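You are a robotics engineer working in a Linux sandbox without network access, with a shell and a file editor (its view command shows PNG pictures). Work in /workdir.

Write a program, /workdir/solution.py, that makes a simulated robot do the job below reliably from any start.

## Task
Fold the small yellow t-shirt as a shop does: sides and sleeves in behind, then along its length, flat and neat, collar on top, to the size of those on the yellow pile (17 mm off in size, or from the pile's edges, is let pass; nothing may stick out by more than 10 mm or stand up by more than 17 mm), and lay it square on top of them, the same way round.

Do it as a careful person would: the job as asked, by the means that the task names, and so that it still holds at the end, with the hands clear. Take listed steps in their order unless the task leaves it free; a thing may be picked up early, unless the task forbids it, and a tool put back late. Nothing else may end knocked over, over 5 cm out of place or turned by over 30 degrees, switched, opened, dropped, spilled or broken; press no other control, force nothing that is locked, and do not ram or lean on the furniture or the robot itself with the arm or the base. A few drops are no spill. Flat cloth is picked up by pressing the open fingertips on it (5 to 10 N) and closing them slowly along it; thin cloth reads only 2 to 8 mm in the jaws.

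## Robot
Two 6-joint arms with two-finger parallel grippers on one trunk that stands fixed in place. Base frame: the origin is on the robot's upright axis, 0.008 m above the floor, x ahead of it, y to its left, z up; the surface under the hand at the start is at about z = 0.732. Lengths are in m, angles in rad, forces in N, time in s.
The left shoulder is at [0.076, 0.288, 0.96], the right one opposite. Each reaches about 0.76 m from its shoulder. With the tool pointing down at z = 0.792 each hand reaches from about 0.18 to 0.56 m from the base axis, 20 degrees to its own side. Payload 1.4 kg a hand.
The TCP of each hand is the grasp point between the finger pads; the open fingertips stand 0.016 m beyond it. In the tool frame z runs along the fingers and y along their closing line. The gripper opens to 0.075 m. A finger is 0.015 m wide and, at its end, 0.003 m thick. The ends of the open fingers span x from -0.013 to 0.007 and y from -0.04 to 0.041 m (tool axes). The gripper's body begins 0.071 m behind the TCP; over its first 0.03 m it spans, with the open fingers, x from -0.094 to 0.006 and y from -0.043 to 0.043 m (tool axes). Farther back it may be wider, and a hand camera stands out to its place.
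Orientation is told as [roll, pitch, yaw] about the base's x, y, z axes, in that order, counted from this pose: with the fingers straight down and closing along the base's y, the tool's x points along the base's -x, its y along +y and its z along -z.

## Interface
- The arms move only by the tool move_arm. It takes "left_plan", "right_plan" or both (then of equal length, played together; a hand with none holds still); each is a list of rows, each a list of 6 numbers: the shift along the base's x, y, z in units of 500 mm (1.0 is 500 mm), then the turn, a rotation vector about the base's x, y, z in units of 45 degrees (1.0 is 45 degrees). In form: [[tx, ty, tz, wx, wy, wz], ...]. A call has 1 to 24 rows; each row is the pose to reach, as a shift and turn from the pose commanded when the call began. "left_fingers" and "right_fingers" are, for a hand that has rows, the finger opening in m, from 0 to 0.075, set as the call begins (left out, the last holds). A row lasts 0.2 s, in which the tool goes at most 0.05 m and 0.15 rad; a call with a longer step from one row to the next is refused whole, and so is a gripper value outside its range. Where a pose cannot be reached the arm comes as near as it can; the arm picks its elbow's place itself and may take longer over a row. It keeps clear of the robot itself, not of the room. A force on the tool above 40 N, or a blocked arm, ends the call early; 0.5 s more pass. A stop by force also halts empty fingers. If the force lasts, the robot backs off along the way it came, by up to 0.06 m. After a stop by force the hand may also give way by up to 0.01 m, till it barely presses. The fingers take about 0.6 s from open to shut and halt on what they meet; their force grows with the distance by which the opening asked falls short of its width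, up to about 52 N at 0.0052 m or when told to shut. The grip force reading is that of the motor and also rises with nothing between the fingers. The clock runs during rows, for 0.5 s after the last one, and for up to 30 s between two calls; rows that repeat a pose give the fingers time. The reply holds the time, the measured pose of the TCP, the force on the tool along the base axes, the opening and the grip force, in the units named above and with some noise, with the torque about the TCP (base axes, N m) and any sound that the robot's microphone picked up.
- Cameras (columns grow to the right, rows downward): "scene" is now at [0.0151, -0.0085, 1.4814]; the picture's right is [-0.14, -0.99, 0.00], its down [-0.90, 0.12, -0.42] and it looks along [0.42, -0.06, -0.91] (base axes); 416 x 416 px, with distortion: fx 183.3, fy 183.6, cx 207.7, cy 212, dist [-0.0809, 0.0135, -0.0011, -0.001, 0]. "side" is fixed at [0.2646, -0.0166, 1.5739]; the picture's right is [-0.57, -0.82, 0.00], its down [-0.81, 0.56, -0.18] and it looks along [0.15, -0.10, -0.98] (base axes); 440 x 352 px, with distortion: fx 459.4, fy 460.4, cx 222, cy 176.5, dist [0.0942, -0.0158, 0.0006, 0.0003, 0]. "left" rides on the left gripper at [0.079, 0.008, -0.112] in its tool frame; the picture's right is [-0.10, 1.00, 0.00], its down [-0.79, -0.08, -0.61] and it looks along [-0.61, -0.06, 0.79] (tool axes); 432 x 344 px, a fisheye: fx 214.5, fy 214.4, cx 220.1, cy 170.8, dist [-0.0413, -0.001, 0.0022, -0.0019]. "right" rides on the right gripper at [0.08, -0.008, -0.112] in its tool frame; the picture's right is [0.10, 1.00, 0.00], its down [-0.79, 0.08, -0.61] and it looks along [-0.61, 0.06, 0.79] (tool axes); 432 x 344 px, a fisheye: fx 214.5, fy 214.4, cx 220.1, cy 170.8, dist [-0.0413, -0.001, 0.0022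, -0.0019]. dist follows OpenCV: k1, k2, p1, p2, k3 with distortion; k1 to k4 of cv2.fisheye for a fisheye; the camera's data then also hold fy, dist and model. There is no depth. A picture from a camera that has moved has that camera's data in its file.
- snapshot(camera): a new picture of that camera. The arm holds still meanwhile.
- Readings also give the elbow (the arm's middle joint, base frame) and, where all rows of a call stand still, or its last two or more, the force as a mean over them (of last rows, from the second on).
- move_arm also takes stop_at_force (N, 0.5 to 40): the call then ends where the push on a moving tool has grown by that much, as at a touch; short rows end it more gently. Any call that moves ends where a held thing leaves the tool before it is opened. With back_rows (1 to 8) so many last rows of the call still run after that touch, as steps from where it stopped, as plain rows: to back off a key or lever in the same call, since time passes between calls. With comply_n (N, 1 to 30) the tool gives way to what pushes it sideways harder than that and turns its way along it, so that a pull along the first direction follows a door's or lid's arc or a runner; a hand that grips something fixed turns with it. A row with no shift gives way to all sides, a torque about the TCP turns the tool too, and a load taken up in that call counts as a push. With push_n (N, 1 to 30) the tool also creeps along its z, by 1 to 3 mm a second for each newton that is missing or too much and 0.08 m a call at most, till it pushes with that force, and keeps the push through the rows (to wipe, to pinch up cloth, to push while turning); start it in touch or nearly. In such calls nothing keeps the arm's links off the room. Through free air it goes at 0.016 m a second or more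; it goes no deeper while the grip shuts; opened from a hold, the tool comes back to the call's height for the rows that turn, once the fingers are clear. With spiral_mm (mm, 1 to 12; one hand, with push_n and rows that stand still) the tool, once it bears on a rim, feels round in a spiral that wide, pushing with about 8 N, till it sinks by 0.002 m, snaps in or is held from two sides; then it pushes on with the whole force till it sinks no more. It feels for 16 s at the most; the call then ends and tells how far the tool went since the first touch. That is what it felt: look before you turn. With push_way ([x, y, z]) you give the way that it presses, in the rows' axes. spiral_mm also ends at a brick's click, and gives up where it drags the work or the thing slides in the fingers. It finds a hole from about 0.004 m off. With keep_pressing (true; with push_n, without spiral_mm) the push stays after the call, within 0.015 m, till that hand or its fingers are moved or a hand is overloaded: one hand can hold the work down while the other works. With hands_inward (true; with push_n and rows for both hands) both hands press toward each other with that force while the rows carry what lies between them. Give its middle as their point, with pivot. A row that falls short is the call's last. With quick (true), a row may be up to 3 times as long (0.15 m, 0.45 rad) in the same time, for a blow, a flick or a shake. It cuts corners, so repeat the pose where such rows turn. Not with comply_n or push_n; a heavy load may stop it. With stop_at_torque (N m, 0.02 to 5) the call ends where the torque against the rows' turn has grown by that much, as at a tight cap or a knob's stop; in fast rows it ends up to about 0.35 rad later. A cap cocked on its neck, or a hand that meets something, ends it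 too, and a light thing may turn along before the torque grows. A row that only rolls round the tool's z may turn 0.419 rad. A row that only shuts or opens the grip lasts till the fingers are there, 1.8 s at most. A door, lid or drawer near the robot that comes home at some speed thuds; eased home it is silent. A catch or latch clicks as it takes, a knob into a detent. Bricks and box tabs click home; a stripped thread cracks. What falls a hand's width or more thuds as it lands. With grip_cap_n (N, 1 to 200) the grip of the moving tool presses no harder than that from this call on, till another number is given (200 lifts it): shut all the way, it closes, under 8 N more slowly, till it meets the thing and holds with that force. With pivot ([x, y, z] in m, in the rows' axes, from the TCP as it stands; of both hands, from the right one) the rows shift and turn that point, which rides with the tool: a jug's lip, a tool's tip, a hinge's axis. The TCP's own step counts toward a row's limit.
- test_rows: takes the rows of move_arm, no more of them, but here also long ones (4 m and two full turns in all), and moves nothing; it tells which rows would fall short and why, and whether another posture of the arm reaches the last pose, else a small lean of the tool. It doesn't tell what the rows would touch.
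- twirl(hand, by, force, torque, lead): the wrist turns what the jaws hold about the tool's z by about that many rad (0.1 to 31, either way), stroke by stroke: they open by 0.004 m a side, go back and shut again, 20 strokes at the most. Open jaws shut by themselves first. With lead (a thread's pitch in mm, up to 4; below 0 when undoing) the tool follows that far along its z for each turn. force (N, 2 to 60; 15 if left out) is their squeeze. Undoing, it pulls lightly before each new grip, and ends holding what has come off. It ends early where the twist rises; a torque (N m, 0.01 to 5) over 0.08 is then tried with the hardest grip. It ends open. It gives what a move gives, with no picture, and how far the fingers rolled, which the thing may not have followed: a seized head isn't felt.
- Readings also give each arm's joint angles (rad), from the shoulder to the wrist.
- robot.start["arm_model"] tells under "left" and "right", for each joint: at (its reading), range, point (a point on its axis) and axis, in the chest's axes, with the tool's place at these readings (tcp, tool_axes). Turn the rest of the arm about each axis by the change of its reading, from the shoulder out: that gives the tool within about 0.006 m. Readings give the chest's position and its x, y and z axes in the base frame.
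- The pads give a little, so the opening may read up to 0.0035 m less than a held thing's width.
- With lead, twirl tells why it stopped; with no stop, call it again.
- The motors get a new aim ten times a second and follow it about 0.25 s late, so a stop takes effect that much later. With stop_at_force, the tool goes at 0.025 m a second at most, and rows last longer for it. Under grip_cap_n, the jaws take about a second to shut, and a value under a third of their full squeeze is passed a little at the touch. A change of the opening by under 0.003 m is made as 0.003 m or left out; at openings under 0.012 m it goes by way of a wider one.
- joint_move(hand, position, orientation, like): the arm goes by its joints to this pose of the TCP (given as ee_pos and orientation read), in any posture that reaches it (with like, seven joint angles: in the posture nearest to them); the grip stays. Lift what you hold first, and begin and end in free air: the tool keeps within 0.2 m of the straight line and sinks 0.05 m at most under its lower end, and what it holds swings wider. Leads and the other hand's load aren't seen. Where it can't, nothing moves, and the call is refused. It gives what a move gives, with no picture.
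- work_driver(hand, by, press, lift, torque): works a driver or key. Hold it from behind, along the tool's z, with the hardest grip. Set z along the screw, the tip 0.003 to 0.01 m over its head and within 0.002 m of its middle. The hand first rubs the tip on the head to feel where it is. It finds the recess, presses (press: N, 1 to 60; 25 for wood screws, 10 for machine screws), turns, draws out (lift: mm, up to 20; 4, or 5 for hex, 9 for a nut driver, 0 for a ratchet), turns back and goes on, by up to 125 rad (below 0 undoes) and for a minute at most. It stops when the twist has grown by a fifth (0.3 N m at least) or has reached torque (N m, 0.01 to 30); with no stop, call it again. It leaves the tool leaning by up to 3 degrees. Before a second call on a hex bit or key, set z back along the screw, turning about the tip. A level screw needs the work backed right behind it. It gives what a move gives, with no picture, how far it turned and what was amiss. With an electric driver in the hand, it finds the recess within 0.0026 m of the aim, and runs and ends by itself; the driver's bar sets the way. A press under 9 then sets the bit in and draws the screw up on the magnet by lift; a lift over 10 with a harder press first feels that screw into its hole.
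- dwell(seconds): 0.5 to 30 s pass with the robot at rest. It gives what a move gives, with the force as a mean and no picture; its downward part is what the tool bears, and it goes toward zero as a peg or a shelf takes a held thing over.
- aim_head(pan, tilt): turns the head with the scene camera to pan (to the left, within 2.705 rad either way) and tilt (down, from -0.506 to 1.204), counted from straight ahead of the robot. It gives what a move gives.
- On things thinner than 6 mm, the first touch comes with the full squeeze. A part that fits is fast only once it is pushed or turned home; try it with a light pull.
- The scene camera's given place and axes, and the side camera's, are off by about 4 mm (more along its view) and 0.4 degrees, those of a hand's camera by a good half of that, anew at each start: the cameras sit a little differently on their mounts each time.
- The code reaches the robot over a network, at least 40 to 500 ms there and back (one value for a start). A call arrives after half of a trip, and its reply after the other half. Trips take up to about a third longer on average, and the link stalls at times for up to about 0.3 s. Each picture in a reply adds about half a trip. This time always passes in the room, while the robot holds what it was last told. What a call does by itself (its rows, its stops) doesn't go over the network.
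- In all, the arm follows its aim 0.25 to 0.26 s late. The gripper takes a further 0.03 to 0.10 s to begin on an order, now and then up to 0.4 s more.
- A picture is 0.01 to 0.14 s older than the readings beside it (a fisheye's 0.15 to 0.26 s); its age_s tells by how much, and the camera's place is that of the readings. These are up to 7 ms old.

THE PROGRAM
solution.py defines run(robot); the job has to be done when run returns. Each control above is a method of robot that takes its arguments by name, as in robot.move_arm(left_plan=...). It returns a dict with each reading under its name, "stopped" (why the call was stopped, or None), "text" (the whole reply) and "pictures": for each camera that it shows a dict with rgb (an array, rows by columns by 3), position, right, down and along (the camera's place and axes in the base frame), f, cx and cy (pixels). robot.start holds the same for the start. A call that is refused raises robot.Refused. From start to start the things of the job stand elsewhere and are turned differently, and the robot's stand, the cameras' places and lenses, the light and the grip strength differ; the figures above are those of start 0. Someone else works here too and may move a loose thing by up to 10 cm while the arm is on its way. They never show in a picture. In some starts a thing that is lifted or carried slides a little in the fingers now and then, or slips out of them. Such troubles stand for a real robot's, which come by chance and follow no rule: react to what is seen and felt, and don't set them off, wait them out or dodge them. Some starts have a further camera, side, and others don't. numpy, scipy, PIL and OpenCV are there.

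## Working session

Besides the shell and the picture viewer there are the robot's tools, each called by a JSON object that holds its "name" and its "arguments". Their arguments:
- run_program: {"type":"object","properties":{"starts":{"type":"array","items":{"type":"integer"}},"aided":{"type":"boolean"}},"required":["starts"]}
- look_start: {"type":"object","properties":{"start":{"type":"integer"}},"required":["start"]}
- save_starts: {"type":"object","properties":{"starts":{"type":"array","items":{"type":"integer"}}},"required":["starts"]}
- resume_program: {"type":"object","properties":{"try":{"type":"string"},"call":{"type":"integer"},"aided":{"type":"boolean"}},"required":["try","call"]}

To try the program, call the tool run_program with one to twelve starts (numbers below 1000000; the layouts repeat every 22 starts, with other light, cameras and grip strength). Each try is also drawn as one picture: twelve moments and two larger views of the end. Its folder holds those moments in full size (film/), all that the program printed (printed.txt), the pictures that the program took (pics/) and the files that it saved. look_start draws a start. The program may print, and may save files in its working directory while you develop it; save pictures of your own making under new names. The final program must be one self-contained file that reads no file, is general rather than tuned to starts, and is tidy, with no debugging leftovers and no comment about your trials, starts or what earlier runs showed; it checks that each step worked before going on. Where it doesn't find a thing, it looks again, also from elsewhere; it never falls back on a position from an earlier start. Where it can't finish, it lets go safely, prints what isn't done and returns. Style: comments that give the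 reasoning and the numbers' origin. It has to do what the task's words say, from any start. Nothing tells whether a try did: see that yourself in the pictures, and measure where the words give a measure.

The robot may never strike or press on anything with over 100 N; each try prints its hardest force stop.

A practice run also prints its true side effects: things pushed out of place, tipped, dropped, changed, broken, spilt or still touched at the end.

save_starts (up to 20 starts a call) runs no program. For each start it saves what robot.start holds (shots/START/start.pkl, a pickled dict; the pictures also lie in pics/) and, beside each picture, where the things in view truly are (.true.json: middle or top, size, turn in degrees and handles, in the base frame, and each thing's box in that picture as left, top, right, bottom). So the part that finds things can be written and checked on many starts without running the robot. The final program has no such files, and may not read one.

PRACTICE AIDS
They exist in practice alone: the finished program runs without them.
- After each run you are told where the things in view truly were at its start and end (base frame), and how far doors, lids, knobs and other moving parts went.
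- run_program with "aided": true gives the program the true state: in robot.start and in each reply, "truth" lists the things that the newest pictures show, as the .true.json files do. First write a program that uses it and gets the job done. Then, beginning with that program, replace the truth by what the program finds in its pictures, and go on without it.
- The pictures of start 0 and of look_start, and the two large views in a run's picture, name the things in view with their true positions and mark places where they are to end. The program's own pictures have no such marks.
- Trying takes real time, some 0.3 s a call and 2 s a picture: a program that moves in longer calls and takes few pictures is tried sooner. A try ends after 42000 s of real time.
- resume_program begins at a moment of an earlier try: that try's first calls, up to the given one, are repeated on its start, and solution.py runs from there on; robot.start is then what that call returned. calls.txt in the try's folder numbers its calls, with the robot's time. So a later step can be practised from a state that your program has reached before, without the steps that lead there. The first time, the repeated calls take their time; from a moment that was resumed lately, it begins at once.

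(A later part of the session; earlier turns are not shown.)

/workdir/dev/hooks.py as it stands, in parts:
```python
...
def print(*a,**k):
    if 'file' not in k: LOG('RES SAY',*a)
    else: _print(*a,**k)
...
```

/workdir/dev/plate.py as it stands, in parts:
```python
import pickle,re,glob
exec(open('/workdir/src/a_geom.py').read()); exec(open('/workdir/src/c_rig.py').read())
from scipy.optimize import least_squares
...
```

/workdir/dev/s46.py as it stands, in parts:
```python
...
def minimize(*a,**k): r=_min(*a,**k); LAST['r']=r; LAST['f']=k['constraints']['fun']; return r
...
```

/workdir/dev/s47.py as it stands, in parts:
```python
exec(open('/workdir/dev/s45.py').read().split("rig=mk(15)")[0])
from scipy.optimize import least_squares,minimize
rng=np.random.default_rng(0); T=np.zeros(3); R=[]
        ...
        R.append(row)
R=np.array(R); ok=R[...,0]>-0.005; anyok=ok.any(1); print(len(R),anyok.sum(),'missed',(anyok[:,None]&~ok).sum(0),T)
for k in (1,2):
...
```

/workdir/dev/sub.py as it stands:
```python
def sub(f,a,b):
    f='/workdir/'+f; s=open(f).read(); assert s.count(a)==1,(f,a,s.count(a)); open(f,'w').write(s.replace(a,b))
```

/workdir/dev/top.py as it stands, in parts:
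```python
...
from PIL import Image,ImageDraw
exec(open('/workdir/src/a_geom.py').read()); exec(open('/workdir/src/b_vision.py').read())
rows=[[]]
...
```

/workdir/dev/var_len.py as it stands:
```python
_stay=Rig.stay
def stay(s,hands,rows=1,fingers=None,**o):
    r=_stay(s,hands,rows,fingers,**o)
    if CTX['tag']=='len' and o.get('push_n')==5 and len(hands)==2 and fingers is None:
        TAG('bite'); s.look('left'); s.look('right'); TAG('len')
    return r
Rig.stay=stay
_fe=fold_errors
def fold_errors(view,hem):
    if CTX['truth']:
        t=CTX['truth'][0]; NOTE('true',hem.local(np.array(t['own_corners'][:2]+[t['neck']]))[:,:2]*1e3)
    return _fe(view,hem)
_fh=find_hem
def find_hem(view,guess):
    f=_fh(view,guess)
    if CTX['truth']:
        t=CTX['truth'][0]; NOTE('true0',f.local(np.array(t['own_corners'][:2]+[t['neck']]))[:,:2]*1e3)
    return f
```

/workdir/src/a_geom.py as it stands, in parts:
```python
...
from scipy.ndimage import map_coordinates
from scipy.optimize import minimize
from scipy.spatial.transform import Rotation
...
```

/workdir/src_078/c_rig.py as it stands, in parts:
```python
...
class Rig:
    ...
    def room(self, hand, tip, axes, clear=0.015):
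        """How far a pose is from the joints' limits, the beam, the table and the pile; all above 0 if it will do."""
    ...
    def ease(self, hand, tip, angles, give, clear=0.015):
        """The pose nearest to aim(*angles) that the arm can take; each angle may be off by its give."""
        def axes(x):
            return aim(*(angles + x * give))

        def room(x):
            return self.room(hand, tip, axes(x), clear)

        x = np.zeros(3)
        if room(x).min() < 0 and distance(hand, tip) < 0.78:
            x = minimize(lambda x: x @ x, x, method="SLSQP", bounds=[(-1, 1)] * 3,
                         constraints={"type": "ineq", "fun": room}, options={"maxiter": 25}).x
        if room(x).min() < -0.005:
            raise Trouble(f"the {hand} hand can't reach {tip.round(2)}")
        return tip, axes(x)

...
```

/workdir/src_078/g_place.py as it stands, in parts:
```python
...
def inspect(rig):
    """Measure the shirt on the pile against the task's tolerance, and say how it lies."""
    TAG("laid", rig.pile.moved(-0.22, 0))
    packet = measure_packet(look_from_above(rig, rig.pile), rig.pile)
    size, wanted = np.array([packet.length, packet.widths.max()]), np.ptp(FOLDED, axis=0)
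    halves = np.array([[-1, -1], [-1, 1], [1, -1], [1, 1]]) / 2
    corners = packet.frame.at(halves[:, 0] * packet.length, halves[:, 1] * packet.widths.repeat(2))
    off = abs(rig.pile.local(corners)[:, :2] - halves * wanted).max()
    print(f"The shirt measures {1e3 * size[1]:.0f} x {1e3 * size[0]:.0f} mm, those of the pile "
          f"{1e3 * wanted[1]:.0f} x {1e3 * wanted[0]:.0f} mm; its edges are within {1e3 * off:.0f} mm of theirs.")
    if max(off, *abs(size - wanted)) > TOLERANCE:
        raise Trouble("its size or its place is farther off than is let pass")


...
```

```bash
cd /workdir && python3 - <<'E'
exec(open('/workdir/dev/sub.py').read())
sub('src/c_rig.py','''            x = minimize(lambda x: x @ x, x, method="SLSQP", bounds=[(-1, 1)] * 3,
                         constraints={"type": "ineq", "fun": room}, options={"maxiter": 25}).x
''','''            x = least_squares(lambda x: np.append(x, 100 * room(x).clip(max=0)), x,
                              bounds=(-1, 1), method="dogbox", max_nfev=25, xtol=1e-3).x
''')
sub('src/a_geom.py','import minimize','import least_squares')
E
sed -i 's/^R=np.array(R); ok/R=np.array(R); print(R[(R[:,2,0]<-0.005)\&(R[:,:2,0].max(1)>-0.005)].reshape(-1,15)); ok/' dev/s47.py; python3 dev/s47.py; dev/mk.sh dev/var_len.py
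```

```text
[[-0.001  3.    -0.4    0.6   -0.01  -0.005  2.069 -0.4    0.6   -0.003 -0.005  2.069 -0.4    0.6   -0.003]
 [ 0.     2.717 -0.017  0.75  -0.02  -0.006  1.495 -0.007  0.75  -0.012 -0.006  1.495 -0.007  0.75  -0.012]
 [-0.002  2.889  0.4    0.566  0.01  -0.005  1.941  0.4    0.567  0.002 -0.006  1.894  0.4    0.567  0.   ]
 [-0.003  3.    -0.02   0.75  -0.02  -0.008  2.219 -0.014  0.659 -0.019 -0.007  2.225 -0.014  0.658 -0.02 ]]
1466 1390 missed [23  4  4] [44.8   39.284 24.256]
[0.    0.102 0.341 0.708] [-1.979 -0.114 -0.     0.097  0.603  1.348]
[0.    0.013 0.083 0.351] [-1.979 -0.102 -0.     0.001  0.026  1.164]
```

{"name": "run_program", "arguments": {"starts": [13,15,7,14,3,660013,92591,5,9,16,19,20], "aided": true}}

```text
start 13: the program ran to its end; ended at 308 s after 171 calls; force stops 0; side effects: none; picture: runs/081_start13/film.png
truly, at the start (base frame, m): small yellow t-shirt middle [0.483, -0.062, 0.75], its own corners (two of the hem, then the upper outer ends) [[0.211, -0.15, 0.75], [0.313, 0.167, 0.75], [0.669, 0.144, 0.751], [0.515, -0.337, 0.751]], the middle of its top edge [0.676, -0.124, 0.75], 100% lying open; folded yellow t-shirt middle [0.396, -0.555, 0.779], turned -128.0 degrees; folded yellow t-shirt middle [0.405, -0.553, 0.758], turned -131.0 degrees
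truly, at the end (base frame, m): small yellow t-shirt middle [0.393, -0.541, 0.802], its own corners (two of the hem, then the upper outer ends) [[0.478, -0.568, 0.797], [0.452, -0.603, 0.799], [0.392, -0.532, 0.795], [0.403, -0.61, 0.805]], the middle of its top edge [0.484, -0.617, 0.791], 28% lying open; folded yellow t-shirt middle [0.396, -0.555, 0.779], turned -128.0 degrees; folded yellow t-shirt middle [0.405, -0.553, 0.758], turned -131.0 degrees

start 15: the program ran to its end; ended at 283 s after 171 calls; force stops 0; side effects: none; picture: runs/081_start15/film.png
truly, at the start (base frame, m): small yellow t-shirt middle [0.507, -0.111, 0.736], its own corners (two of the hem, then the upper outer ends) [[0.248, -0.232, 0.735], [0.31, 0.096, 0.735], [0.667, 0.115, 0.736], [0.572, -0.381, 0.736]], the middle of its top edge [0.706, -0.149, 0.735], 100% lying open; folded yellow t-shirt middle [0.356, -0.585, 0.764], turned -126.0 degrees; folded yellow t-shirt middle [0.365, -0.582, 0.743], turned -129.0 degrees
truly, at the end (base frame, m): small yellow t-shirt middle [0.352, -0.578, 0.787], its own corners (two of the hem, then the upper outer ends) [[0.429, -0.601, 0.78], [0.391, -0.645, 0.78], [0.388, -0.556, 0.784], [0.38, -0.633, 0.788]], the middle of its top edge [0.443, -0.648, 0.776], 28% lying open; folded yellow t-shirt middle [0.356, -0.585, 0.764], turned -126.0 degrees; folded yellow t-shirt middle [0.365, -0.582, 0.743], turned -129.0 degrees

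start 7: the program ran to its end; ended at 269 s after 164 calls; force stops 0; side effects: none; picture: runs/081_start7/film.png
truly, at the start (base frame, m): small yellow t-shirt middle [0.46, 0.137, 0.745], its own corners (two of the hem, then the upper outer ends) [[0.234, -0.038, 0.745], [0.221, 0.295, 0.745], [0.564, 0.394, 0.746], [0.584, -0.11, 0.746]], the middle of its top edge [0.662, 0.145, 0.745], 100% lying open; folded yellow t-shirt middle [0.431, -0.325, 0.774], turned -55.0 degrees; folded yellow t-shirt middle [0.437, -0.315, 0.753], turned -57.0 degrees
truly, at the end (base frame, m): small yellow t-shirt middle [0.422, -0.332, 0.797], its own corners (two of the hem, then the upper outer ends) [[0.457, -0.244, 0.79], [0.509, -0.336, 0.79], [0.425, -0.271, 0.796], [0.49, -0.349, 0.809]], the middle of its top edge [0.52, -0.264, 0.786], 27% lying open

start 14: the program ran to its end; ended at 335 s after 177 calls; force stops 0; side effects: none; picture: runs/081_start14/film.png
truly, at the start (base frame, m): small yellow t-shirt middle [0.523, -0.033, 0.741], its own corners (two of the hem, then the upper outer ends) [[0.318, -0.232, 0.74], [0.269, 0.098, 0.741], [0.599, 0.233, 0.742], [0.673, -0.266, 0.741]], the middle of its top edge [0.723, -0.003, 0.74], 100% lying open; folded yellow t-shirt middle [0.543, -0.463, 0.77], turned -81.0 degrees; folded yellow t-shirt middle [0.554, -0.451, 0.748], turned -84.0 degrees
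truly, at the end (base frame, m): small yellow t-shirt middle [0.535, -0.468, 0.793], its own corners (two of the hem, then the upper outer ends) [[0.61, -0.416, 0.786], [0.618, -0.499, 0.784], [0.528, -0.464, 0.787], [0.591, -0.515, 0.798]], the middle of its top edge [0.645, -0.45, 0.782], 26% lying open

start 3: the program ran to its end; ended at 268 s after 157 calls; force stops 0; side effects: none; picture: runs/081_start3/film.png
truly, at the start (base frame, m): small yellow t-shirt middle [0.476, 0.031, 0.744], its own corners (two of the hem, then the upper outer ends) [[0.241, -0.131, 0.743], [0.247, 0.202, 0.743], [0.595, 0.281, 0.744], [0.586, -0.223, 0.744]], the middle of its top edge [0.678, 0.028, 0.743], 100% lying open; folded yellow t-shirt middle [0.375, -0.425, 0.772], turned -81.0 degrees; folded yellow t-shirt middle [0.386, -0.413, 0.751], turned -83.0 degrees
truly, at the end (base frame, m): small yellow t-shirt middle [0.365, -0.427, 0.796], its own corners (two of the hem, then the upper outer ends) [[0.435, -0.386, 0.788], [0.44, -0.466, 0.788], [0.372, -0.39, 0.792], [0.409, -0.454, 0.797]], the middle of its top edge [0.482, -0.41, 0.784], 27% lying open; folded yellow t-shirt middle [0.375, -0.425, 0.772], turned -81.0 degrees; folded yellow t-shirt middle [0.386, -0.413, 0.751], turned -83.0 degrees

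start 660013: the program ran to its end; ended at 265 s after 171 calls; force stops 0; side effects: none; picture: runs/081_start660013/film.png
truly, at the start (base frame, m): small yellow t-shirt middle [0.483, -0.062, 0.751], its own corners (two of the hem, then the upper outer ends) [[0.211, -0.15, 0.751], [0.313, 0.167, 0.751], [0.669, 0.144, 0.752], [0.515, -0.337, 0.752]], the middle of its top edge [0.676, -0.124, 0.75], 100% lying open; folded yellow t-shirt middle [0.396, -0.555, 0.78], turned -128.0 degrees; folded yellow t-shirt middle [0.405, -0.553, 0.759], turned -131.0 degrees
truly, at the end (base frame, m): small yellow t-shirt middle [0.392, -0.544, 0.803], its own corners (two of the hem, then the upper outer ends) [[0.48, -0.571, 0.797], [0.445, -0.615, 0.795], [0.429, -0.521, 0.799], [0.399, -0.617, 0.809]], the middle of its top edge [0.472, -0.613, 0.792], 27% lying open; folded yellow t-shirt middle [0.396, -0.555, 0.78], turned -128.0 degrees; folded yellow t-shirt middle [0.405, -0.553, 0.759], turned -131.0 degrees

start 92591: the program ran to its end; ended at 284 s after 173 calls; force stops 0; side effects: none; picture: runs/081_start92591/film.png
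truly, at the start (base frame, m): small yellow t-shirt middle [0.507, -0.111, 0.734], its own corners (two of the hem, then the upper outer ends) [[0.248, -0.232, 0.733], [0.31, 0.096, 0.734], [0.667, 0.115, 0.734], [0.572, -0.381, 0.735]], the middle of its top edge [0.706, -0.149, 0.733], 100% lying open; folded yellow t-shirt middle [0.356, -0.585, 0.763], turned -126.0 degrees; folded yellow t-shirt middle [0.365, -0.582, 0.742], turned -129.0 degrees
truly, at the end (base frame, m): small yellow t-shirt middle [0.347, -0.58, 0.786], its own corners (two of the hem, then the upper outer ends) [[0.434, -0.621, 0.779], [0.377, -0.678, 0.778], [0.335, -0.569, 0.778], [0.351, -0.646, 0.797]], the middle of its top edge [0.438, -0.638, 0.782], 26% lying open; folded yellow t-shirt middle [0.356, -0.585, 0.763], turned -126.0 degrees; folded yellow t-shirt middle [0.365, -0.582, 0.742], turned -129.0 degrees

start 5: the program ran to its end; ended at 374 s after 215 calls; force stops 0; side effects: none; picture: runs/081_start5/film.png
truly, at the start (base frame, m): small yellow t-shirt middle [0.449, -0.039, 0.747], its own corners (two of the hem, then the upper outer ends) [[0.208, -0.193, 0.746], [0.226, 0.139, 0.746], [0.576, 0.207, 0.747], [0.55, -0.297, 0.747]], the middle of its top edge [0.651, -0.05, 0.746], 100% lying open; folded yellow t-shirt middle [0.436, -0.504, 0.775], turned -74.0 degrees; folded yellow t-shirt middle [0.446, -0.493, 0.754], turned -77.0 degrees
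truly, at the end (base frame, m): small yellow t-shirt middle [0.428, -0.508, 0.799], its own corners (two of the hem, then the upper outer ends) [[0.492, -0.433, 0.791], [0.516, -0.524, 0.791], [0.432, -0.477, 0.791], [0.467, -0.527, 0.799]], the middle of its top edge [0.537, -0.477, 0.787], 27% lying open; folded yellow t-shirt middle [0.436, -0.504, 0.775], turned -74.0 degrees; folded yellow t-shirt middle [0.446, -0.493, 0.754], turned -77.0 degrees

start 9: the program ran to its end; ended at 311 s after 192 calls; force stops 0; side effects: none; picture: runs/081_start9/film.png
truly, at the start (base frame, m): small yellow t-shirt middle [0.408, 0.053, 0.738], its own corners (two of the hem, then the upper outer ends) [[0.171, -0.105, 0.737], [0.183, 0.227, 0.737], [0.532, 0.301, 0.738], [0.513, -0.203, 0.738]], the middle of its top edge [0.611, 0.045, 0.737], 100% lying open; folded yellow t-shirt middle [0.388, -0.402, 0.766], turned -98.0 degrees; folded yellow t-shirt middle [0.398, -0.404, 0.745], turned -101.0 degrees
truly, at the end (base frame, m): small yellow t-shirt middle [0.377, -0.4, 0.789], its own corners (two of the hem, then the upper outer ends) [[0.457, -0.339, 0.782], [0.453, -0.439, 0.782], [0.389, -0.38, 0.781], [0.418, -0.444, 0.791]], the middle of its top edge [0.491, -0.412, 0.778], 27% lying open; folded yellow t-shirt middle [0.388, -0.402, 0.766], turned -98.0 degrees; folded yellow t-shirt middle [0.398, -0.404, 0.745], turned -101.0 degrees

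start 16: the program ran to its end; ended at 287 s after 192 calls; force stops 0; side effects: none; picture: runs/081_start16/film.png
truly, at the start (base frame, m): small yellow t-shirt middle [0.437, 0.082, 0.738], its own corners (two of the hem, then the upper outer ends) [[0.175, -0.031, 0.738], [0.246, 0.295, 0.738], [0.603, 0.304, 0.739], [0.495, -0.189, 0.739]], the middle of its top edge [0.635, 0.039, 0.737], 100% lying open; folded yellow t-shirt middle [0.365, -0.341, 0.767], turned -96.0 degrees; folded yellow t-shirt middle [0.375, -0.345, 0.746], turned -99.0 degrees
truly, at the end (base frame, m): small yellow t-shirt middle [0.358, -0.336, 0.79], its own corners (two of the hem, then the upper outer ends) [[0.441, -0.277, 0.783], [0.429, -0.394, 0.782], [0.389, -0.298, 0.786], [0.407, -0.378, 0.794]], the middle of its top edge [0.472, -0.348, 0.779], 27% lying open; folded yellow t-shirt middle [0.365, -0.341, 0.767], turned -96.0 degrees; folded yellow t-shirt middle [0.375, -0.345, 0.746], turned -99.0 degrees

start 19: the program ran to its end; ended at 369 s after 214 calls; force stops 0; side effects: none; picture: runs/081_start19/film.png
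truly, at the start (base frame, m): small yellow t-shirt middle [0.449, -0.004, 0.744], its own corners (two of the hem, then the upper outer ends) [[0.207, -0.155, 0.743], [0.229, 0.178, 0.744], [0.58, 0.24, 0.744], [0.546, -0.263, 0.744]], the middle of its top edge [0.651, -0.017, 0.743], 100% lying open
truly, at the end (base frame, m): small yellow t-shirt middle [0.334, -0.473, 0.796], its own corners (two of the hem, then the upper outer ends) [[0.416, -0.489, 0.789], [0.363, -0.558, 0.788], [0.385, -0.454, 0.792], [0.354, -0.536, 0.804]], the middle of its top edge [0.432, -0.534, 0.785], 27% lying open; folded yellow t-shirt middle [0.341, -0.482, 0.773], turned -123.0 degrees; folded yellow t-shirt middle [0.351, -0.478, 0.752], turned -126.0 degrees

start 20: the program ran to its end; ended at 403 s after 216 calls; force stops 0; side effects: none; picture: runs/081_start20/film.png
truly, at the start (base frame, m): small yellow t-shirt middle [0.46, 0.221, 0.74], its own corners (two of the hem, then the upper outer ends) [[0.242, 0.037, 0.739], [0.217, 0.369, 0.739], [0.555, 0.482, 0.74], [0.594, -0.021, 0.74]], the middle of its top edge [0.662, 0.237, 0.739], 100% lying open; folded yellow t-shirt middle [0.497, -0.31, 0.768], turned -80.0 degrees; folded yellow t-shirt middle [0.507, -0.305, 0.747], turned -83.0 degrees
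truly, at the end (base frame, m): small yellow t-shirt middle [0.487, -0.311, 0.791], its own corners (two of the hem, then the upper outer ends) [[0.568, -0.256, 0.785], [0.571, -0.344, 0.785], [0.501, -0.285, 0.784], [0.533, -0.355, 0.799]], the middle of its top edge [0.597, -0.294, 0.78], 27% lying open
```

```bash
cd /workdir && for d in runs/081_*; do echo "== $d"; grep -E '^RES (sight|SAY|FAIL|fold|rehearsal|gap [0-9.]+ [0-9])' $d/log.txt | cut -c5-200 | sed 's/The shirt measures//; s/, those of the pile 181 x 218 mm; its edges are//' | tr '\n' '|'; echo; done; cat dev/s18.py | head -30
```

```text
== runs/081_start13
sight [-1 0] 62|sight [-2 -1] 50|gap 3.3 3.0 [6 8]|fold -4.1 -3.1 [-15 -16]|SAY  187 x 221 mm within 15 mm of theirs.|SAY Done.|
== runs/081_start14
sight [-1 -1] 60|sight [3 1] 52|gap 6.0 2.6 [7 6]|fold 3.1 -3.5 [-20 -15]|SAY  184 x 218 mm within 14 mm of theirs.|SAY Done.|
== runs/081_start15
sight [0 1] 58|sight [4 3] 50|gap 4.3 3.2 [7 7]|fold 3.0 1.4 [-17 -11]|SAY  187 x 219 mm within 9 mm of theirs.|SAY Done.|
== runs/081_start16
sight [1 2] 54|sight [2 3] 50|gap 2.3 4.2 [7 6]|fold 1.3 0.7 [-15 -9]|SAY  190 x 218 mm within 12 mm of theirs.|SAY Done.|
== runs/081_start19
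sight [0 1] 56|sight [2 2] 52|gap 4.5 4.2 [7 6]|fold 1.9 0.8 [-19 -9]|SAY  189 x 220 mm within 10 mm of theirs.|SAY Done.|
== runs/081_start20
sight [2 2] 60|sight [2 1] 48|gap 2.0 3.1 [7 7]|fold 5.9 4.4 [-30 -18]|SAY  193 x 218 mm within 13 mm of theirs.|SAY Done.|
== runs/081_start3
sight [1 1] 60|sight [1 1] 50|gap 2.9 4.3 [7 6]|fold 2.6 1.8 [-17 -8]|SAY  193 x 220 mm within 12 mm of theirs.|SAY Done.|
== runs/081_start5
sight [0 1] 60|sight [3 3] 50|gap 2.2 2.9 [6 7]|fold 7.7 1.3 [-19 -15]|SAY  200 x 217 mm within 16 mm of theirs.|FAIL <run_path>.Trouble: its size or its place is farther off than is let pass | run:1585 inspect:1563|SAY Not done: laying the shirt square on the pile (its size or its place is farther off than is let pass).|
== runs/081_start660013
sight [1 1] 62|sight [-2 -2] 46|gap 3.6 2.4 [6 6]|fold 5.5 -4.6 [-25 -29]|SAY  185 x 216 mm within 12 mm of theirs.|SAY Done.|
== runs/081_start7
sight [-1 2] 58|sight [1 2] 48|gap 3.2 4.3 [7 6]|fold 7.6 -2.5 [-16 -12]|SAY  187 x 223 mm within 10 mm of theirs.|SAY Done.|
== runs/081_start9
sight [2 1] 56|sight [3 1] 48|gap 3.2 3.2 [6 7]|fold 3.5 -2.1 [-10 -18]|SAY  187 x 220 mm within 6 mm of theirs.|SAY Done.|
== runs/081_start92591
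sight [1 -1] 60|sight [2 2] 50|gap 5.5 2.9 [7 6]|fold 9.5 1.9 [-39 -23]|SAY  181 x 212 mm within 6 mm of theirs.|SAY Done.|
"""end views of a DEV run in the pile's frame (program's own), with silhouettes"""
import sys

src=open('/workdir/dev/clean.py').read().split("ds=sorted")[0]; exec(src)
def sil(v,F,h):
    g=np.stack(np.meshgrid(*[np.arange(-150,151)*1e-3]*2,indexing='ij'),-1)
    m=np.nan_to_num(v.sample(v.yellow,v.project(F.at(g[...,0],g[...,1],h))),nan=-1)>0
    m=cv2.morphologyEx(np.uint8(m),cv2.MORPH_OPEN,np.ones((4,4),np.uint8))
    n,lab,st,_=cv2.connectedComponentsWithStats(m); return g[lab==1+st[1:,4].argmax()]*1e3
ims=[]
for s in ARGS[1:]:
    d=pickle.load(open(sorted(glob.glob(f'/workdir/runs/{ARGS[0]}_start{s}/v*right_laid.pkl'))[-1],'rb'))
    v=View(d['pic']); v.pose=d['pose']; P=Frame(*d['frame']).moved(0.22,0)
    b=sil(v,P,0.016); print(s,np.sort(cv2.minAreaRect(np.float32(b))[1]).round(),'over fold,right,collar,left',np.concatenate([[-108,-90]-b.min(0),b.max(0)-[108,90]]).round())
    ims.append(top(v,P,0.016,s))
ims+=[ims[0]*0]*(-len(ims)%6)
Image.fromarray(np.vstack([np.hstack(ims[k:k+6]) for k in range(0,len(ims),6)])).save('/tmp/a.png')
```

```bash
cd /workdir && python3 dev/s18.py 081 13 15 7 14 3 660013 92591 5 9 16 19 20; for s in 13 14 5 20 660013 16; do echo == $s; grep -E '^RES (strip|packet|at|edge|check|top)' runs/081_start$s/log.txt | cut -c5- | tr '\n' '|'; echo; done
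```

```text
13 [187. 225.] over fold,right,collar,left [ 3. -7.  5. 15.]
15 [189. 223.] over fold,right,collar,left [2. 2. 8. 5.]
7 [187. 226.] over fold,right,collar,left [ 5.  8.  5. -1.]
14 [185. 221.] over fold,right,collar,left [ 2.  6.  3. -1.]
3 [192. 225.] over fold,right,collar,left [2. 9. 9. 2.]
660013 [187. 219.] over fold,right,collar,left [ 4. -3.  1. 12.]
92591 [181. 217.] over fold,right,collar,left [ 2.  0. -1.  1.]
5 [196. 219.] over fold,right,collar,left [ 2. 11.  2.  5.]
9 [188. 223.] over fold,right,collar,left [5. 4. 5. 4.]
16 [191. 223.] over fold,right,collar,left [ 2. -1.  5. 13.]
19 [190. 225.] over fold,right,collar,left [5. 1. 5. 9.]
20 [193. 223.] over fold,right,collar,left [ 6. 12.  1.  2.]
== 13
check 244 [83 83]|edge [-7 -1]|check 82 [-3 -2]|check 244 [82 82]|check 244 [81 81]|edge [6 -3]|edge [3 -3]|check 88 [6 -1]|strip [166 168] [87 83 82 83 86] [82 82 84 83 83]|strip [167 167] [87 83 82 83 84] [86 83 85 83 84]|packet 217 [170 183] [-5 2] -0.1 em [0 0]|at [117 10] 14.8|at [74 13] 12.0|at [51 5] 18.3|at [18 5] 9.0|at [7 5] 4.4|at [1 4] -0.7|top 37|top 37|top 34|top 34|top 34|packet 221 [168 187] [0 7] 2.6 em [-5 -5]|
== 14
check 244 [82 82]|check 244 [78 82]|edge [1 -2]|check 86 [0 -2]|check 244 [82 83]|edge [4 0]|edge [3 -1]|check 88 [4 -1]|strip [168 169] [87 84 82 85 87] [84 84 85 85 84]|strip [168 169] [86 84 84 85 84] [85 84 84 85 85]|packet 224 [173 181] [2 7] -0.5 em [-7 0]|at [102 15] 16.1|at [80 3] 19.4|at [49 1] 12.9|at [22 -1] 10.8|at [10 -2] 5.7|at [4 -1] 5.2|at [0 -1] -0.4|top 35|top 35|top 34|top 34|top 34|packet 218 [162 184] [0 -6] -0.6 em [-8 -1]|
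== 5
check 244 [82 83]|edge [1 -2]|check 86 [0 -2]|check 244 [82 83]|edge [14 -3]|edge [6 -4]|edge [0 -6]|check 86 [1 -4]|strip [163 171] [87 82 82 85 88] [80 84 84 84 85]|strip [163 173] [86 82 82 85 89] [81 83 85 86 86]|packet 219 [167 192] [0 5] -1.0 em [-5 2]|at [105 6] 14.8|at [76 7] 7.0|at [50 2] 10.7|at [20 2] 3.3|at [5 0] 4.8|at [1 -2] -1.7|top 41|top 41|top 40|top 39|top 39|packet 217 [169 200] [-1 -3] -1.4 em [-7 0]|
== 20
check 244 [83 83]|edge [1 -1]|check 84 [1 -2]|check 244 [82 82]|edge [8 -2]|edge [5 -3]|edge [2 -3]|check 90 [3 -1]|strip [169 168] [87 83 82 84 87] [84 84 85 85 84]|strip [168 169] [86 84 82 86 89] [83 84 86 85 81]|packet 220 [173 189] [2 3] -0.1 em [-6 4]|at [97 34] 22.3|at [77 16] 32|at [54 4] 20.5|at [26 3] 7.9|at [13 1] 4.8|at [3 1] 5.1|at [-1 1] -0.3|top 36|top 36|top 36|top 32|top 32|packet 218 [169 193] [-1 -2] -2.5 em [-10 2]|
== 660013
check 244 [83 83]|edge [-2 -2]|check 84 [-1 -3]|check 244 [82 83]|check 244 [81 81]|edge [3 -2]|edge [3 -2]|check 90 [5 -2]|strip [165 170] [86 83 82 86 86] [81 82 85 84 85]|strip [164 170] [86 82 83 85 86] [83 83 84 85 84]|packet 215 [170 184] [-5 2] 0.3 em [-8 -2]|at [99 27] 20.6|at [85 12] 26.0|at [48 4] 14.5|at [19 1] 7.6|at [5 0] 4.9|at [-1 1] 0.1|top 33|top 33|top 33|top 33|top 33|packet 216 [168 185] [-1 4] 3.2 em [-10 -6]|
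== 16
check 244 [83 84]|edge [-5 0]|check 84 [-4 0]|check 244 [82 82]|edge [10 4]|edge [0 -1]|check 90 [1 -1]|strip [163 172] [83 82 81 85 88] [78 84 84 85 86]|packet 220 [169 185] [1 5] -0.1 em [-5 2]|at [98 18] 18.8|at [75 9] 19.1|at [47 2] 13.0|at [17 1] 4.2|at [4 -1] 4.7|at [1 -2] -1.0|top 39|top 39|top 39|top 39|top 39|packet 218 [167 190] [1 3] 2.5 em [-8 -3]|
```

View /tmp/a.png

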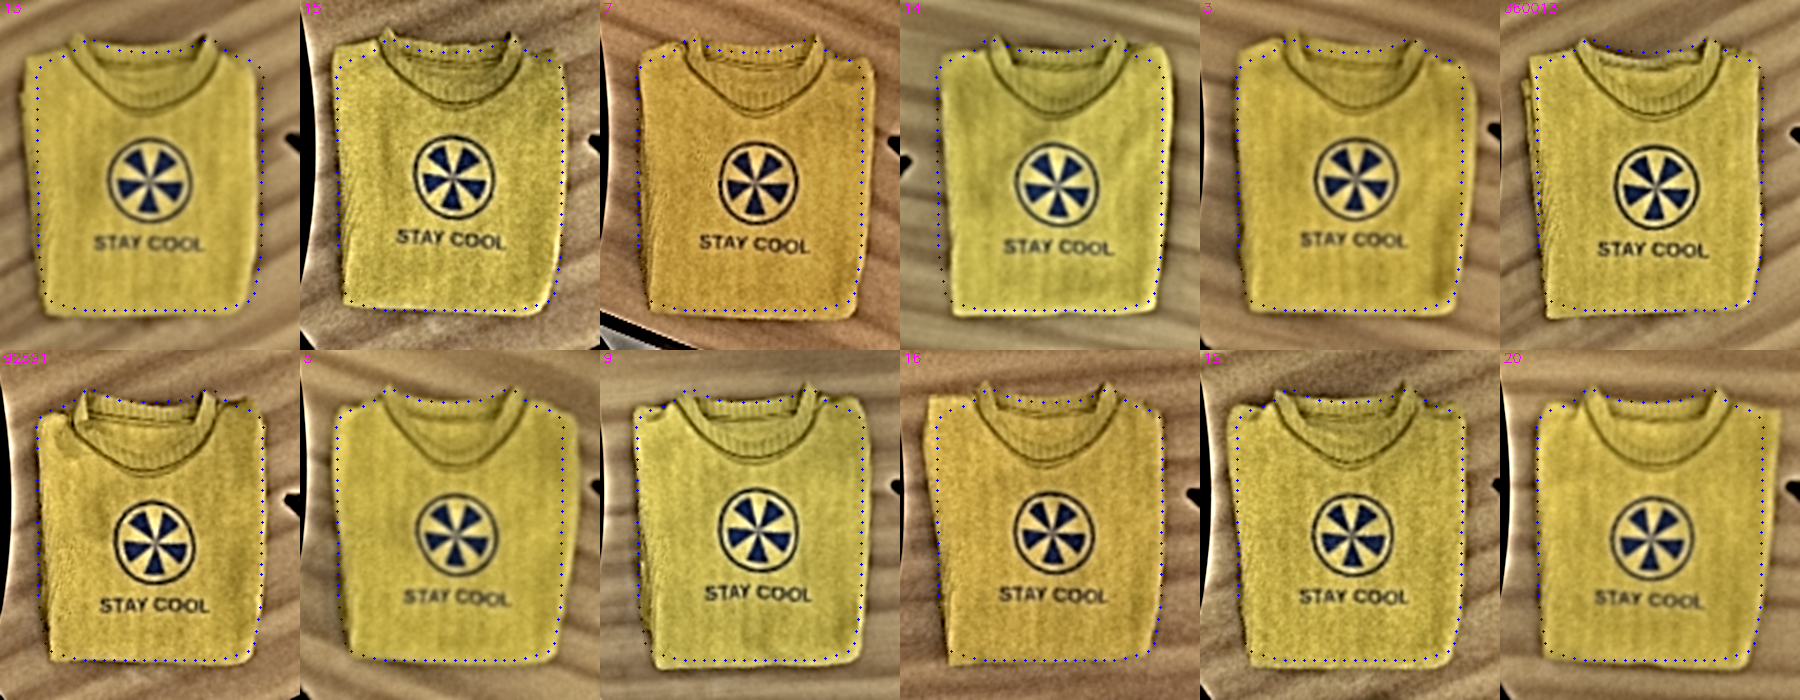

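```bash
cd /workdir && cat > dev/s48.py <<'E'
import pickle,glob,sys,re,numpy as np
for r in sys.argv[1:]:
  H=[]
  for d in sorted(glob.glob(f'/workdir/runs/{r}_start*')):
    f=sorted(glob.glob(d+'/v*right_laid.pkl'))
    if not f: continue
    e=pickle.load(open(f[-1],'rb')); 
    if not e['truth']: continue
    t=[t for t in e['truth'] if 'own_corners' in t][0]
    p=pickle.load(open(sorted(glob.glob(d+'/v*right_pile*.pkl'))[0],'rb'))['truth']; p=[q for q in p if 'own_corners' not in q]
    if not H and r==sys.argv[1]: print(t,p[0])
    top=max(q.get('top_z',0) for q in p)
    k=pickle.load(open(sorted(glob.glob(d+'/v*right_packet.pkl')+glob.glob(d+'/v*left_packet.pkl'))[-1],'rb')); kt=[t for t in k['truth'] if 'own_corners' in t][0]
    H.append('%s:%.0f(%.0f,%+.0f)'%(d.split('start')[1],(t['top_z']-top)*1e3,(kt['top_z']-k['frame'][2])*1e3,(e['frame'][2]-top)*1e3))
  print(r,*H)
E
python3 dev/s48.py 081 080 078 075 074
```

```text
{'name': 'small yellow t-shirt', 'centre': [0.393, -0.541, 0.802], 'corners': [[0.269, -0.54, 0.796], [0.429, -0.674, 0.791], [0.536, -0.534, 0.8], [0.365, -0.416, 0.794]], 'top_z': 0.823, 'own_corners': [[0.478, -0.568, 0.797], [0.452, -0.603, 0.799], [0.392, -0.532, 0.795], [0.403, -0.61, 0.805]], 'lies_open': 0.28, 'neck': [0.484, -0.617, 0.791]} {'name': 'folded yellow t-shirt', 'centre': [0.396, -0.555, 0.779], 'size': [0.189, 0.229, 0.021], 'yaw': -128.0, 'tilt': 0, 'foot_top_z': [0.769, 0.79]}
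081 13:823(39,+789) 14:815(40,+781) 15:806(37,+773) 16:811(42,+772) 19:817(37,+783) 20:810(45,+778) 3:818(42,+781) 5:822(44,+783) 660013:822(38,+789) 7:817(40,+781) 9:811(46,+774) 92591:807(38,+772)
080 0:807(41,+772) 1:804(39,+773) 10:815(42,+778) 4:818(42,+782) 6:811(42,+774)
078 13:823(38,+788) 15:806(40,+773) 16:810(44,+773) 19:817(41,+781) 28:823(44,+790) 35:821(40,+788) 37:810(38,+777) 4:816(43,+781) 5:821(43,+783) 6:810(39,+776) 776767:805(42,+772) 9:812(44,+775)
075
074
```

```bash
cd /workdir && grep -n -B12 -A12 'excess > ' src_076/f_fold.py; grep -l 'over again\|laying the upper' runs/0[4-8]*/printed.txt runs/0[4-8]*/log.txt 2>/dev/null; for d in runs/0{78,80,81,75,74}_*; do [ -f $d/log.txt ] && echo "$d $(grep -E '^RES (true0|true |fold|packet)' $d/log.txt | cut -c5- | sed 's/\(packet [0-9]* [^]]*]\).*/\1/' | tr '\n' '|')"; done
```

```text
245-        goal = frame.moved(*SHOULDER_GOAL).moved(slack, 0.0)
246-        arc = shoulder_arc(rig, held, goal, v, low)
247-        if not carry(rig, arc[1:], **SWIFT):
248-            done = rig.progress(arc)
249-            if done < 9 and any(holding(rig, [hand]) for hand in HANDS):
250-                rig.follow(arc[done::-1])       # the hand that still holds takes the upper half back
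251-                break
252-            rig.follow(arc[done:])
253-        TAG("cend", frame.moved(0.305, 0, np.pi))
254-        fold = rig.look().trace(frame, (LOWER_HALF, 0.06), (LOWER_HALF, -0.06), 0.02, 0.06)[:, 0]
255-        excess = LOWER_HALF - np.median(fold) if len(fold) > 8 else 0.0
256-        NOTE("fold", len(fold), excess * 1e3, HEM(frame))
257:        if excess > 0.012 and not slack and holding(rig, HANDS):
258-            print("The upper half came out too long; laying it over again.")
259-            lift, slack = arc[-2::-1], 2 * excess
260-            continue
261-        outward = np.array([-np.sin(SHOULDER_HEADINGS[1]), -np.cos(SHOULDER_HEADINGS[1])])
262-        release(rig, lambda way, up: shoulder_poses(rig, goal.moved(way * outward[0], 0.0), v + way * outward[1],
263-                                                    low + up, 1, LOOSE), 0.03)
264-        rig.go(shoulder_poses(rig, goal.moved(0.04, 0.0), v + 0.03, 0.13, 1, FREE), step=0.03)
265-        rig.park()
266-        return frame.moved(LOWER_HALF - LENGTH / 2, 0.0, np.pi)
267-    rig.go(shoulder_poses(rig, held, v, low, 0.1, FREE))
268-    let_go(rig, HANDS)
269-    return None
runs/061_start363009/printed.txt
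runs/063_start805732/printed.txt
runs/065_start513943/printed.txt
runs/066_start207277/printed.txt
runs/051_start33/log.txt
runs/055_start40/log.txt
runs/078_start35/log.txt
runs/078_start776767/log.txt
runs/080_start4/log.txt
runs/078_start13 true0 [-2 -27 10 58 401 -4]|true [-23 -26 -7 58 -14 -10]|fold -1.3 1.6 [-23 -7]|packet 220 [172 190]|packet 216 [168 185]|
runs/078_start15 true0 [-1 -22 9 76 403 3]|true [-24 -17 -3 81 -15 -9]|fold 1.9 3.4 [-24 -3]|packet 231 [177 191]|packet 224 [170 189]|
runs/078_start16 true0 [5 -49 5 46 410 2]|true [-32 -41 -18 53 -36 -8]|fold 11.1 3.6 [-32 -18]|packet 216 [171 184]|packet 214 [169 190]|
runs/078_start19 true0 [5 -52 3 44 405 6]|true [-20 -52 -16 44 -41 -4]|fold 7.0 2.3 [-20 -16]|packet 222 [169 182]|packet 219 [174 188]|
runs/078_start28 true0 [8 -67 4 45 408 10]|true [-36 -56 -22 55 -47 -8]|fold 8.6 3.8 [-36 -22]|packet 219 [177 190]|packet 213 [169 190]|
runs/078_start35 true0 [10 -52 1 37 398 10]|true [-31 -43 -31 44 -27 -7]|fold 12.3 5.4 [-31 -31]|true0 [8 -50 1 39 386 10]|true [-5 -51 -11 39 -7 -10]|fold -7.3 0.8 [-5 -11]|packet 213 [172 194]|packet 214 [182 186]|
runs/078_start37 true0 [2 -24 9 71 405 4]|true [-29 -15 -11 78 -31 -6]|fold 10.2 4.5 [-29 -11]|packet 225 [172 198]|packet 222 [169 196]|
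runs/078_start4 true0 [-3 -32 4 61 411 10]|true [-19 -23 -10 61 -36 -3]|fold 1.6 -0.2 [-19 -10]|packet 227 [168 186]|packet 219 [168 188]|
runs/078_start5 true0 [1 -37 2 42 409 3]|true [-26 -39 -24 39 -30 -9]|fold 11.6 -1.4 [-26 -24]|packet 219 [172 185]|packet 218 [173 195]|
runs/078_start6 true0 [-4 -39 6 65 408 5]|true [-22 -34 -4 69 -33 -10]|fold 0.2 2.1 [-22 -4]|packet 230 [173 200]|packet 226 [165 193]|
runs/078_start776767 true0 [-1 -31 8 53 402 5]|true [-25 -24 -8 58 -43 -12]|fold 2.1 5.6 [-25 -8]|true0 [-1 -30 9 53 394 3]|true [-18 -29 -1 54 -44 -12]|fold -0.3 4.7 [-18 -1]|packet 227 [184 208]|packet 223 [180 203]|
runs/078_start9 true0 [-1 -37 3 56 401 5]|true [-28 -32 -15 59 -41 -3]|fold 6.3 3.1 [-28 -15]|packet 215 [173 187]|packet 214 [170 194]|
runs/080_start0 true0 [-1 -28 2 51 408 1]|true [-18 -32 -14 48 -37 -5]|fold 3.8 -1.0 [-18 -14]|packet 225 [171 184]|packet 223 [173 184]|
runs/080_start1 true0 [2 -15 9 27 410 -2]|true [-22 -20 -15 25 -36 -8]|fold 2.4 -3.6 [-22 -15]|packet 219 [166 189]|packet 221 [169 185]|
runs/080_start10 true0 [7 -59 7 66 407 14]|true [-21 -57 -11 67 -39 -4]|fold 2.1 5.4 [-21 -11]|packet 217 [170 187]|packet 215 [169 191]|
runs/080_start13 
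runs/080_start14 
runs/080_start15 true0 [2 -47 10 67 407 -5]|
runs/080_start3 
runs/080_start4 true0 [0 -35 0 42 398 -4]|true [-35 -29 -25 49 -47 -3]|fold 12.6 8.7 [-35 -25]|true0 [-2 -38 1 41 375 2]|true [-16 -40 -14 39 -23 -6]|fold -7.3 0.3 [-16 -14]|packet 210 [170 187]|packet 209 [170 187]|
runs/080_start6 true0 [-1 -33 5 67 407 13]|true [-25 -30 -14 69 -11 -2]|fold 2.7 2.3 [-25 -14]|packet 215 [171 187]|packet 216 [167 193]|
runs/080_start660013 
runs/080_start7 
runs/080_start92591 true0 [6 -55 9 41 407 -5]|true [-15 -55 -9 42 -9 -12]|fold 4.6 0.4 [-15 -9]|packet 225 [171 183]|
runs/081_start13 true0 [-3 -24 -5 23 406 -2]|true [-15 -25 -16 17 -17 5]|fold -4.1 -3.1 [-15 -16]|packet 217 [170 183]|packet 221 [168 187]|
runs/081_start14 true0 [1 -37 4 57 404 -3]|true [-20 -38 -15 55 -31 -11]|fold 3.1 -3.5 [-20 -15]|packet 224 [173 181]|packet 218 [162 184]|
runs/081_start15 true0 [3 -25 2 32 403 -6]|true [-17 -25 -11 33 -24 -9]|fold 3.0 1.4 [-17 -11]|packet 222 [169 186]|packet 219 [166 187]|
runs/081_start16 true0 [9 -65 7 60 406 1]|true [-15 -65 -9 61 -31 -8]|fold 1.3 0.7 [-15 -9]|packet 220 [169 185]|packet 218 [167 190]|
runs/081_start19 true0 [0 -29 6 62 411 1]|true [-19 -30 -9 62 -35 -7]|fold 1.9 0.8 [-19 -9]|packet 224 [172 186]|packet 220 [167 189]|
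runs/081_start20 true0 [2 -51 4 43 410 10]|true [-30 -48 -18 47 -35 -5]|fold 5.9 4.4 [-30 -18]|packet 220 [173 189]|packet 218 [169 193]|
runs/081_start3 true0 [0 -37 3 43 401 4]|true [-17 -32 -8 49 -20 -9]|fold 2.6 1.8 [-17 -8]|packet 220 [171 186]|packet 220 [170 193]|
runs/081_start5 true0 [7 -59 5 43 409 6]|true [-19 -58 -15 46 -39 -5]|fold 7.7 1.3 [-19 -15]|packet 219 [167 192]|packet 217 [169 200]|
runs/081_start660013 true0 [1 -25 2 44 406 -1]|true [-25 -32 -29 36 -41 1]|fold 5.5 -4.6 [-25 -29]|packet 215 [170 184]|packet 216 [168 185]|
runs/081_start7 true0 [3 -52 8 60 412 3]|true [-16 -54 -12 57 -20 -10]|fold 7.6 -2.5 [-16 -12]|packet 226 [169 180]|packet 223 [171 187]|
runs/081_start9 true0 [9 -70 -2 37 408 1]|true [-10 -68 -18 37 -40 -6]|fold 3.5 -2.1 [-10 -18]|packet 223 [172 184]|packet 220 [172 187]|
runs/081_start92591 true0 [2 -34 7 60 402 -8]|true [-39 -23 -23 70 -27 -11]|fold 9.5 1.9 [-39 -23]|packet 214 [166 183]|packet 212 [170 181]|
runs/075_start10 
runs/075_start13 
runs/075_start22 
runs/075_start28 
runs/075_start29 
runs/075_start32 
runs/075_start34 
runs/075_start35 
runs/075_start36 
runs/075_start517054 
runs/075_start7 
runs/075_start776767 
runs/074_start22 
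runs/074_start26 
runs/074_start27 
runs/074_start28 
runs/074_start29 
runs/074_start32 
runs/074_start33 
runs/074_start34 
runs/074_start35 
runs/074_start36 
runs/074_start43 
runs/074_start45 
```

```bash
cd /workdir && for f in runs/061_start363009 runs/063_start805732 runs/065_start513943 runs/066_start207277; do echo $f; cat $f/printed.txt; done; python3 - <<'E'
import glob,re,numpy as np
R=[]
for d in sorted(glob.glob('/workdir/runs/0[4-8]*_start*/log.txt')):
    t=open(d).read(); f=re.findall(r'^RES fold (.*)',t,re.M); p=re.findall(r'^RES packet (\d+)',t,re.M)
    if not f or not p: continue
    run=int(d.split('/')[3][:3]); ex=[float(x.split()[0 if run>=78 else 1]) for x in f]
    if len(f)>1 or abs(ex[0])>10 or abs(int(p[0])-224)>11: print(d[14:-8],f,p)
    if len(f)==1 and run>=50 and len(p)>1: R.append((ex[0],int(p[0]),int(p[-1]),run))
R=np.array(R); print(len(R),np.polyfit(R[:,0],R[:,1],1),np.corrcoef(R[:,0],R[:,1])[0,1])
for r in np.unique(R[:,3]): print(r,R[R[:,3]==r,:3].mean(0).round(1),R[R[:,3]==r,:3].std(0).round(1))
for r in (71,76,77):
    a=np.array([list(map(int,m)) for d in glob.glob('/workdir/runs/%03d*/printed.txt'%r) for m in re.findall(r'measures (\d+) x (\d+)',open(d).read())]); print(r,a.mean(0),a.std(0),a.min(0))
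E
```

```text
runs/061_start363009
The upper half came out too long; laying it over again.
The shirt measures 190 x 215 mm, those of the pile 181 x 218 mm; its edges are within 10 mm of theirs.
Done.
runs/063_start805732
The upper half came out too long; laying it over again.
The shirt measures 192 x 220 mm, those of the pile 181 x 218 mm; its edges are within 16 mm of theirs.
Done.
runs/065_start513943
The upper half came out too long; laying it over again.
The shirt measures 187 x 213 mm, those of the pile 181 x 218 mm; its edges are within 13 mm of theirs.
Done.
runs/066_start207277
The upper half came out too long; laying it over again.
The shirt measures 186 x 215 mm, those of the pile 181 x 218 mm; its edges are within 5 mm of theirs.
Done.Traceback (most recent call last):
  File "<stdin>", line 6, in <module>
ValueError: could not convert string to float: '[-28'
```

```bash
cd /workdir && python3 - <<'E'
import glob,re,numpy as np
R=[]
for d in sorted(glob.glob('/workdir/runs/0[4-8]*_start*/log.txt')):
    t=open(d).read(); f=re.findall(r'^RES fold (.*)',t,re.M); p=re.findall(r'^RES packet (\d+)',t,re.M)
    if not f or not p: continue
    run=int(d.split('/')[3][:3])
    try: ex=[float(x.split()[0 if run>=78 else 1]) for x in f]
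    except ValueError:
        if abs(int(p[0])-224)>11: print(d[14:-8],f,p)
        continue
    if len(f)>1 or abs(ex[0])>10 or abs(int(p[0])-224)>11: print(d[14:-8],f,p)
    if len(f)==1 and run>=50 and len(p)>1: R.append((ex[0],int(p[0]),int(p[-1]),run))
R=np.array(R); print(len(R),np.polyfit(R[:,0],R[:,1],1),np.corrcoef(R[:,0],R[:,1])[0,1])
for r in np.unique(R[:,3]): print(r,R[R[:,3]==r,:3].mean(0).round(1),R[R[:,3]==r,:3].std(0).round(1))
for r in (71,76,77):
    a=np.array([list(map(int,m)) for d in glob.glob('/workdir/runs/%03d*/printed.txt'%r) for m in re.findall(r'measures (\d+) x (\d+)',open(d).read())]); print(r,a.mean(0),a.std(0),a.min(0))
E
```

```text
041_start4 ['hem [-6 -12]'] ['247', '241']
042_start0 ['21 178 [-17 -13]'] ['218', '219']
042_start10 ['22 172 [-2 -13]'] ['220', '223']
042_start11 ['26 183 [-4 -1]'] ['214', '214']
042_start12 ['25 184 [-8 -7]'] ['220', '213']
042_start13 ['26 178 [-11 3]'] ['224', '220']
042_start15 ['25 166 [-16 -5]', '25 175 [-2 6]'] ['232', '222']
042_start20 ['26 181 [-9 -3]'] ['214', '210']
042_start4 ['26 175 [-5 3]'] ['232', '230']
042_start7 ['26 180 [-16 -3]', '26 183 [-5 6]', '26 184 [-3 6]'] ['221', '218']
042_start9 ['26 166 [-11 -1]', '26 168 [-1 2]'] ['236', '230']
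043_start1 ['26 187 [0 9]'] ['220', '222']
043_start15 ['26 181 [-12 -3]'] ['217', '212']
043_start16 ['26 182 [1 -3]'] ['216', '211']
043_start17 ['26 182 [-13 -12]'] ['220', '213']
043_start18 ['26 183 [-14 -6]'] ['217', '215']
043_start2 ['26 184 [-11 -9]'] ['221', '218']
043_start21 ['26 182 [-5 -8]'] ['215', '210']
043_start4 ['26 177 [-4 -14]'] ['221', '213']
043_start5 ['26 183 [-5 -5]'] ['211', '211']
043_start6 ['26 180 [-21 -3]'] ['221', '224']
051_start11 ['26 10.2 [-27 -17]'] ['219', '216']
051_start27 ['26 -2.3 [-11 9]'] ['250', '233']
051_start33 ['26 12.9 [-31 -20]', '26 -8.4 [-8 -2]'] ['219', '214']
052_start27 ['26 11.8 [-15 -12]'] ['223', '219']
055_start40 ['20 13.3 [-33 -4]', '22 -5.1 [-20 2]'] ['213', '213']
055_start43 ['17 11.7 [-30 -22]'] ['225', '218']
078_start16 ['11.1 3.6 [-32 -18]'] ['216', '214']
078_start35 ['12.3 5.4 [-31 -31]', '-7.3 0.8 [-5 -11]'] ['213', '214']
078_start37 ['10.2 4.5 [-29 -11]'] ['225', '222']
078_start5 ['11.6 -1.4 [-26 -24]'] ['219', '218']
078_start776767 ['2.1 5.6 [-25 -8]', '-0.3 4.7 [-18 -1]'] ['227', '223']
080_start4 ['12.6 8.7 [-35 -25]', '-7.3 0.3 [-16 -14]'] ['210', '209']
76 [-7.10452993e-02  2.23052832e+02] -0.05086315325225967
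50.0 [  4.  224.4 219.5] [2.4 4.7 3.4]
51.0 [  2.6 226.6 221.5] [4.4 9.9 5.8]
52.0 [  4.7 223.3 219.7] [3.4 1.7 1.8]
55.0 [  3.1 223.1 220.2] [4.5 3.3 3. ]
68.0 [  3.6 222.  218.2] [3.7 3.8 3. ]
78.0 [  5.7 222.4 218.5] [4.5 5.3 4.2]
80.0 [  2.8 219.  218.8] [0.6 3.7 3.3]
81.0 [  4.  220.3 218.5] [3.5 3.5 2.7]
71 [190.83333333 219.91666667] [5.77109656 3.45104654] [181 213]
76 [189.33333333 217.5       ] [5.15320828 3.14907394] [180 214]
77 [189.91666667 220.        ] [4.40564663 3.82970843] [184 213]
```

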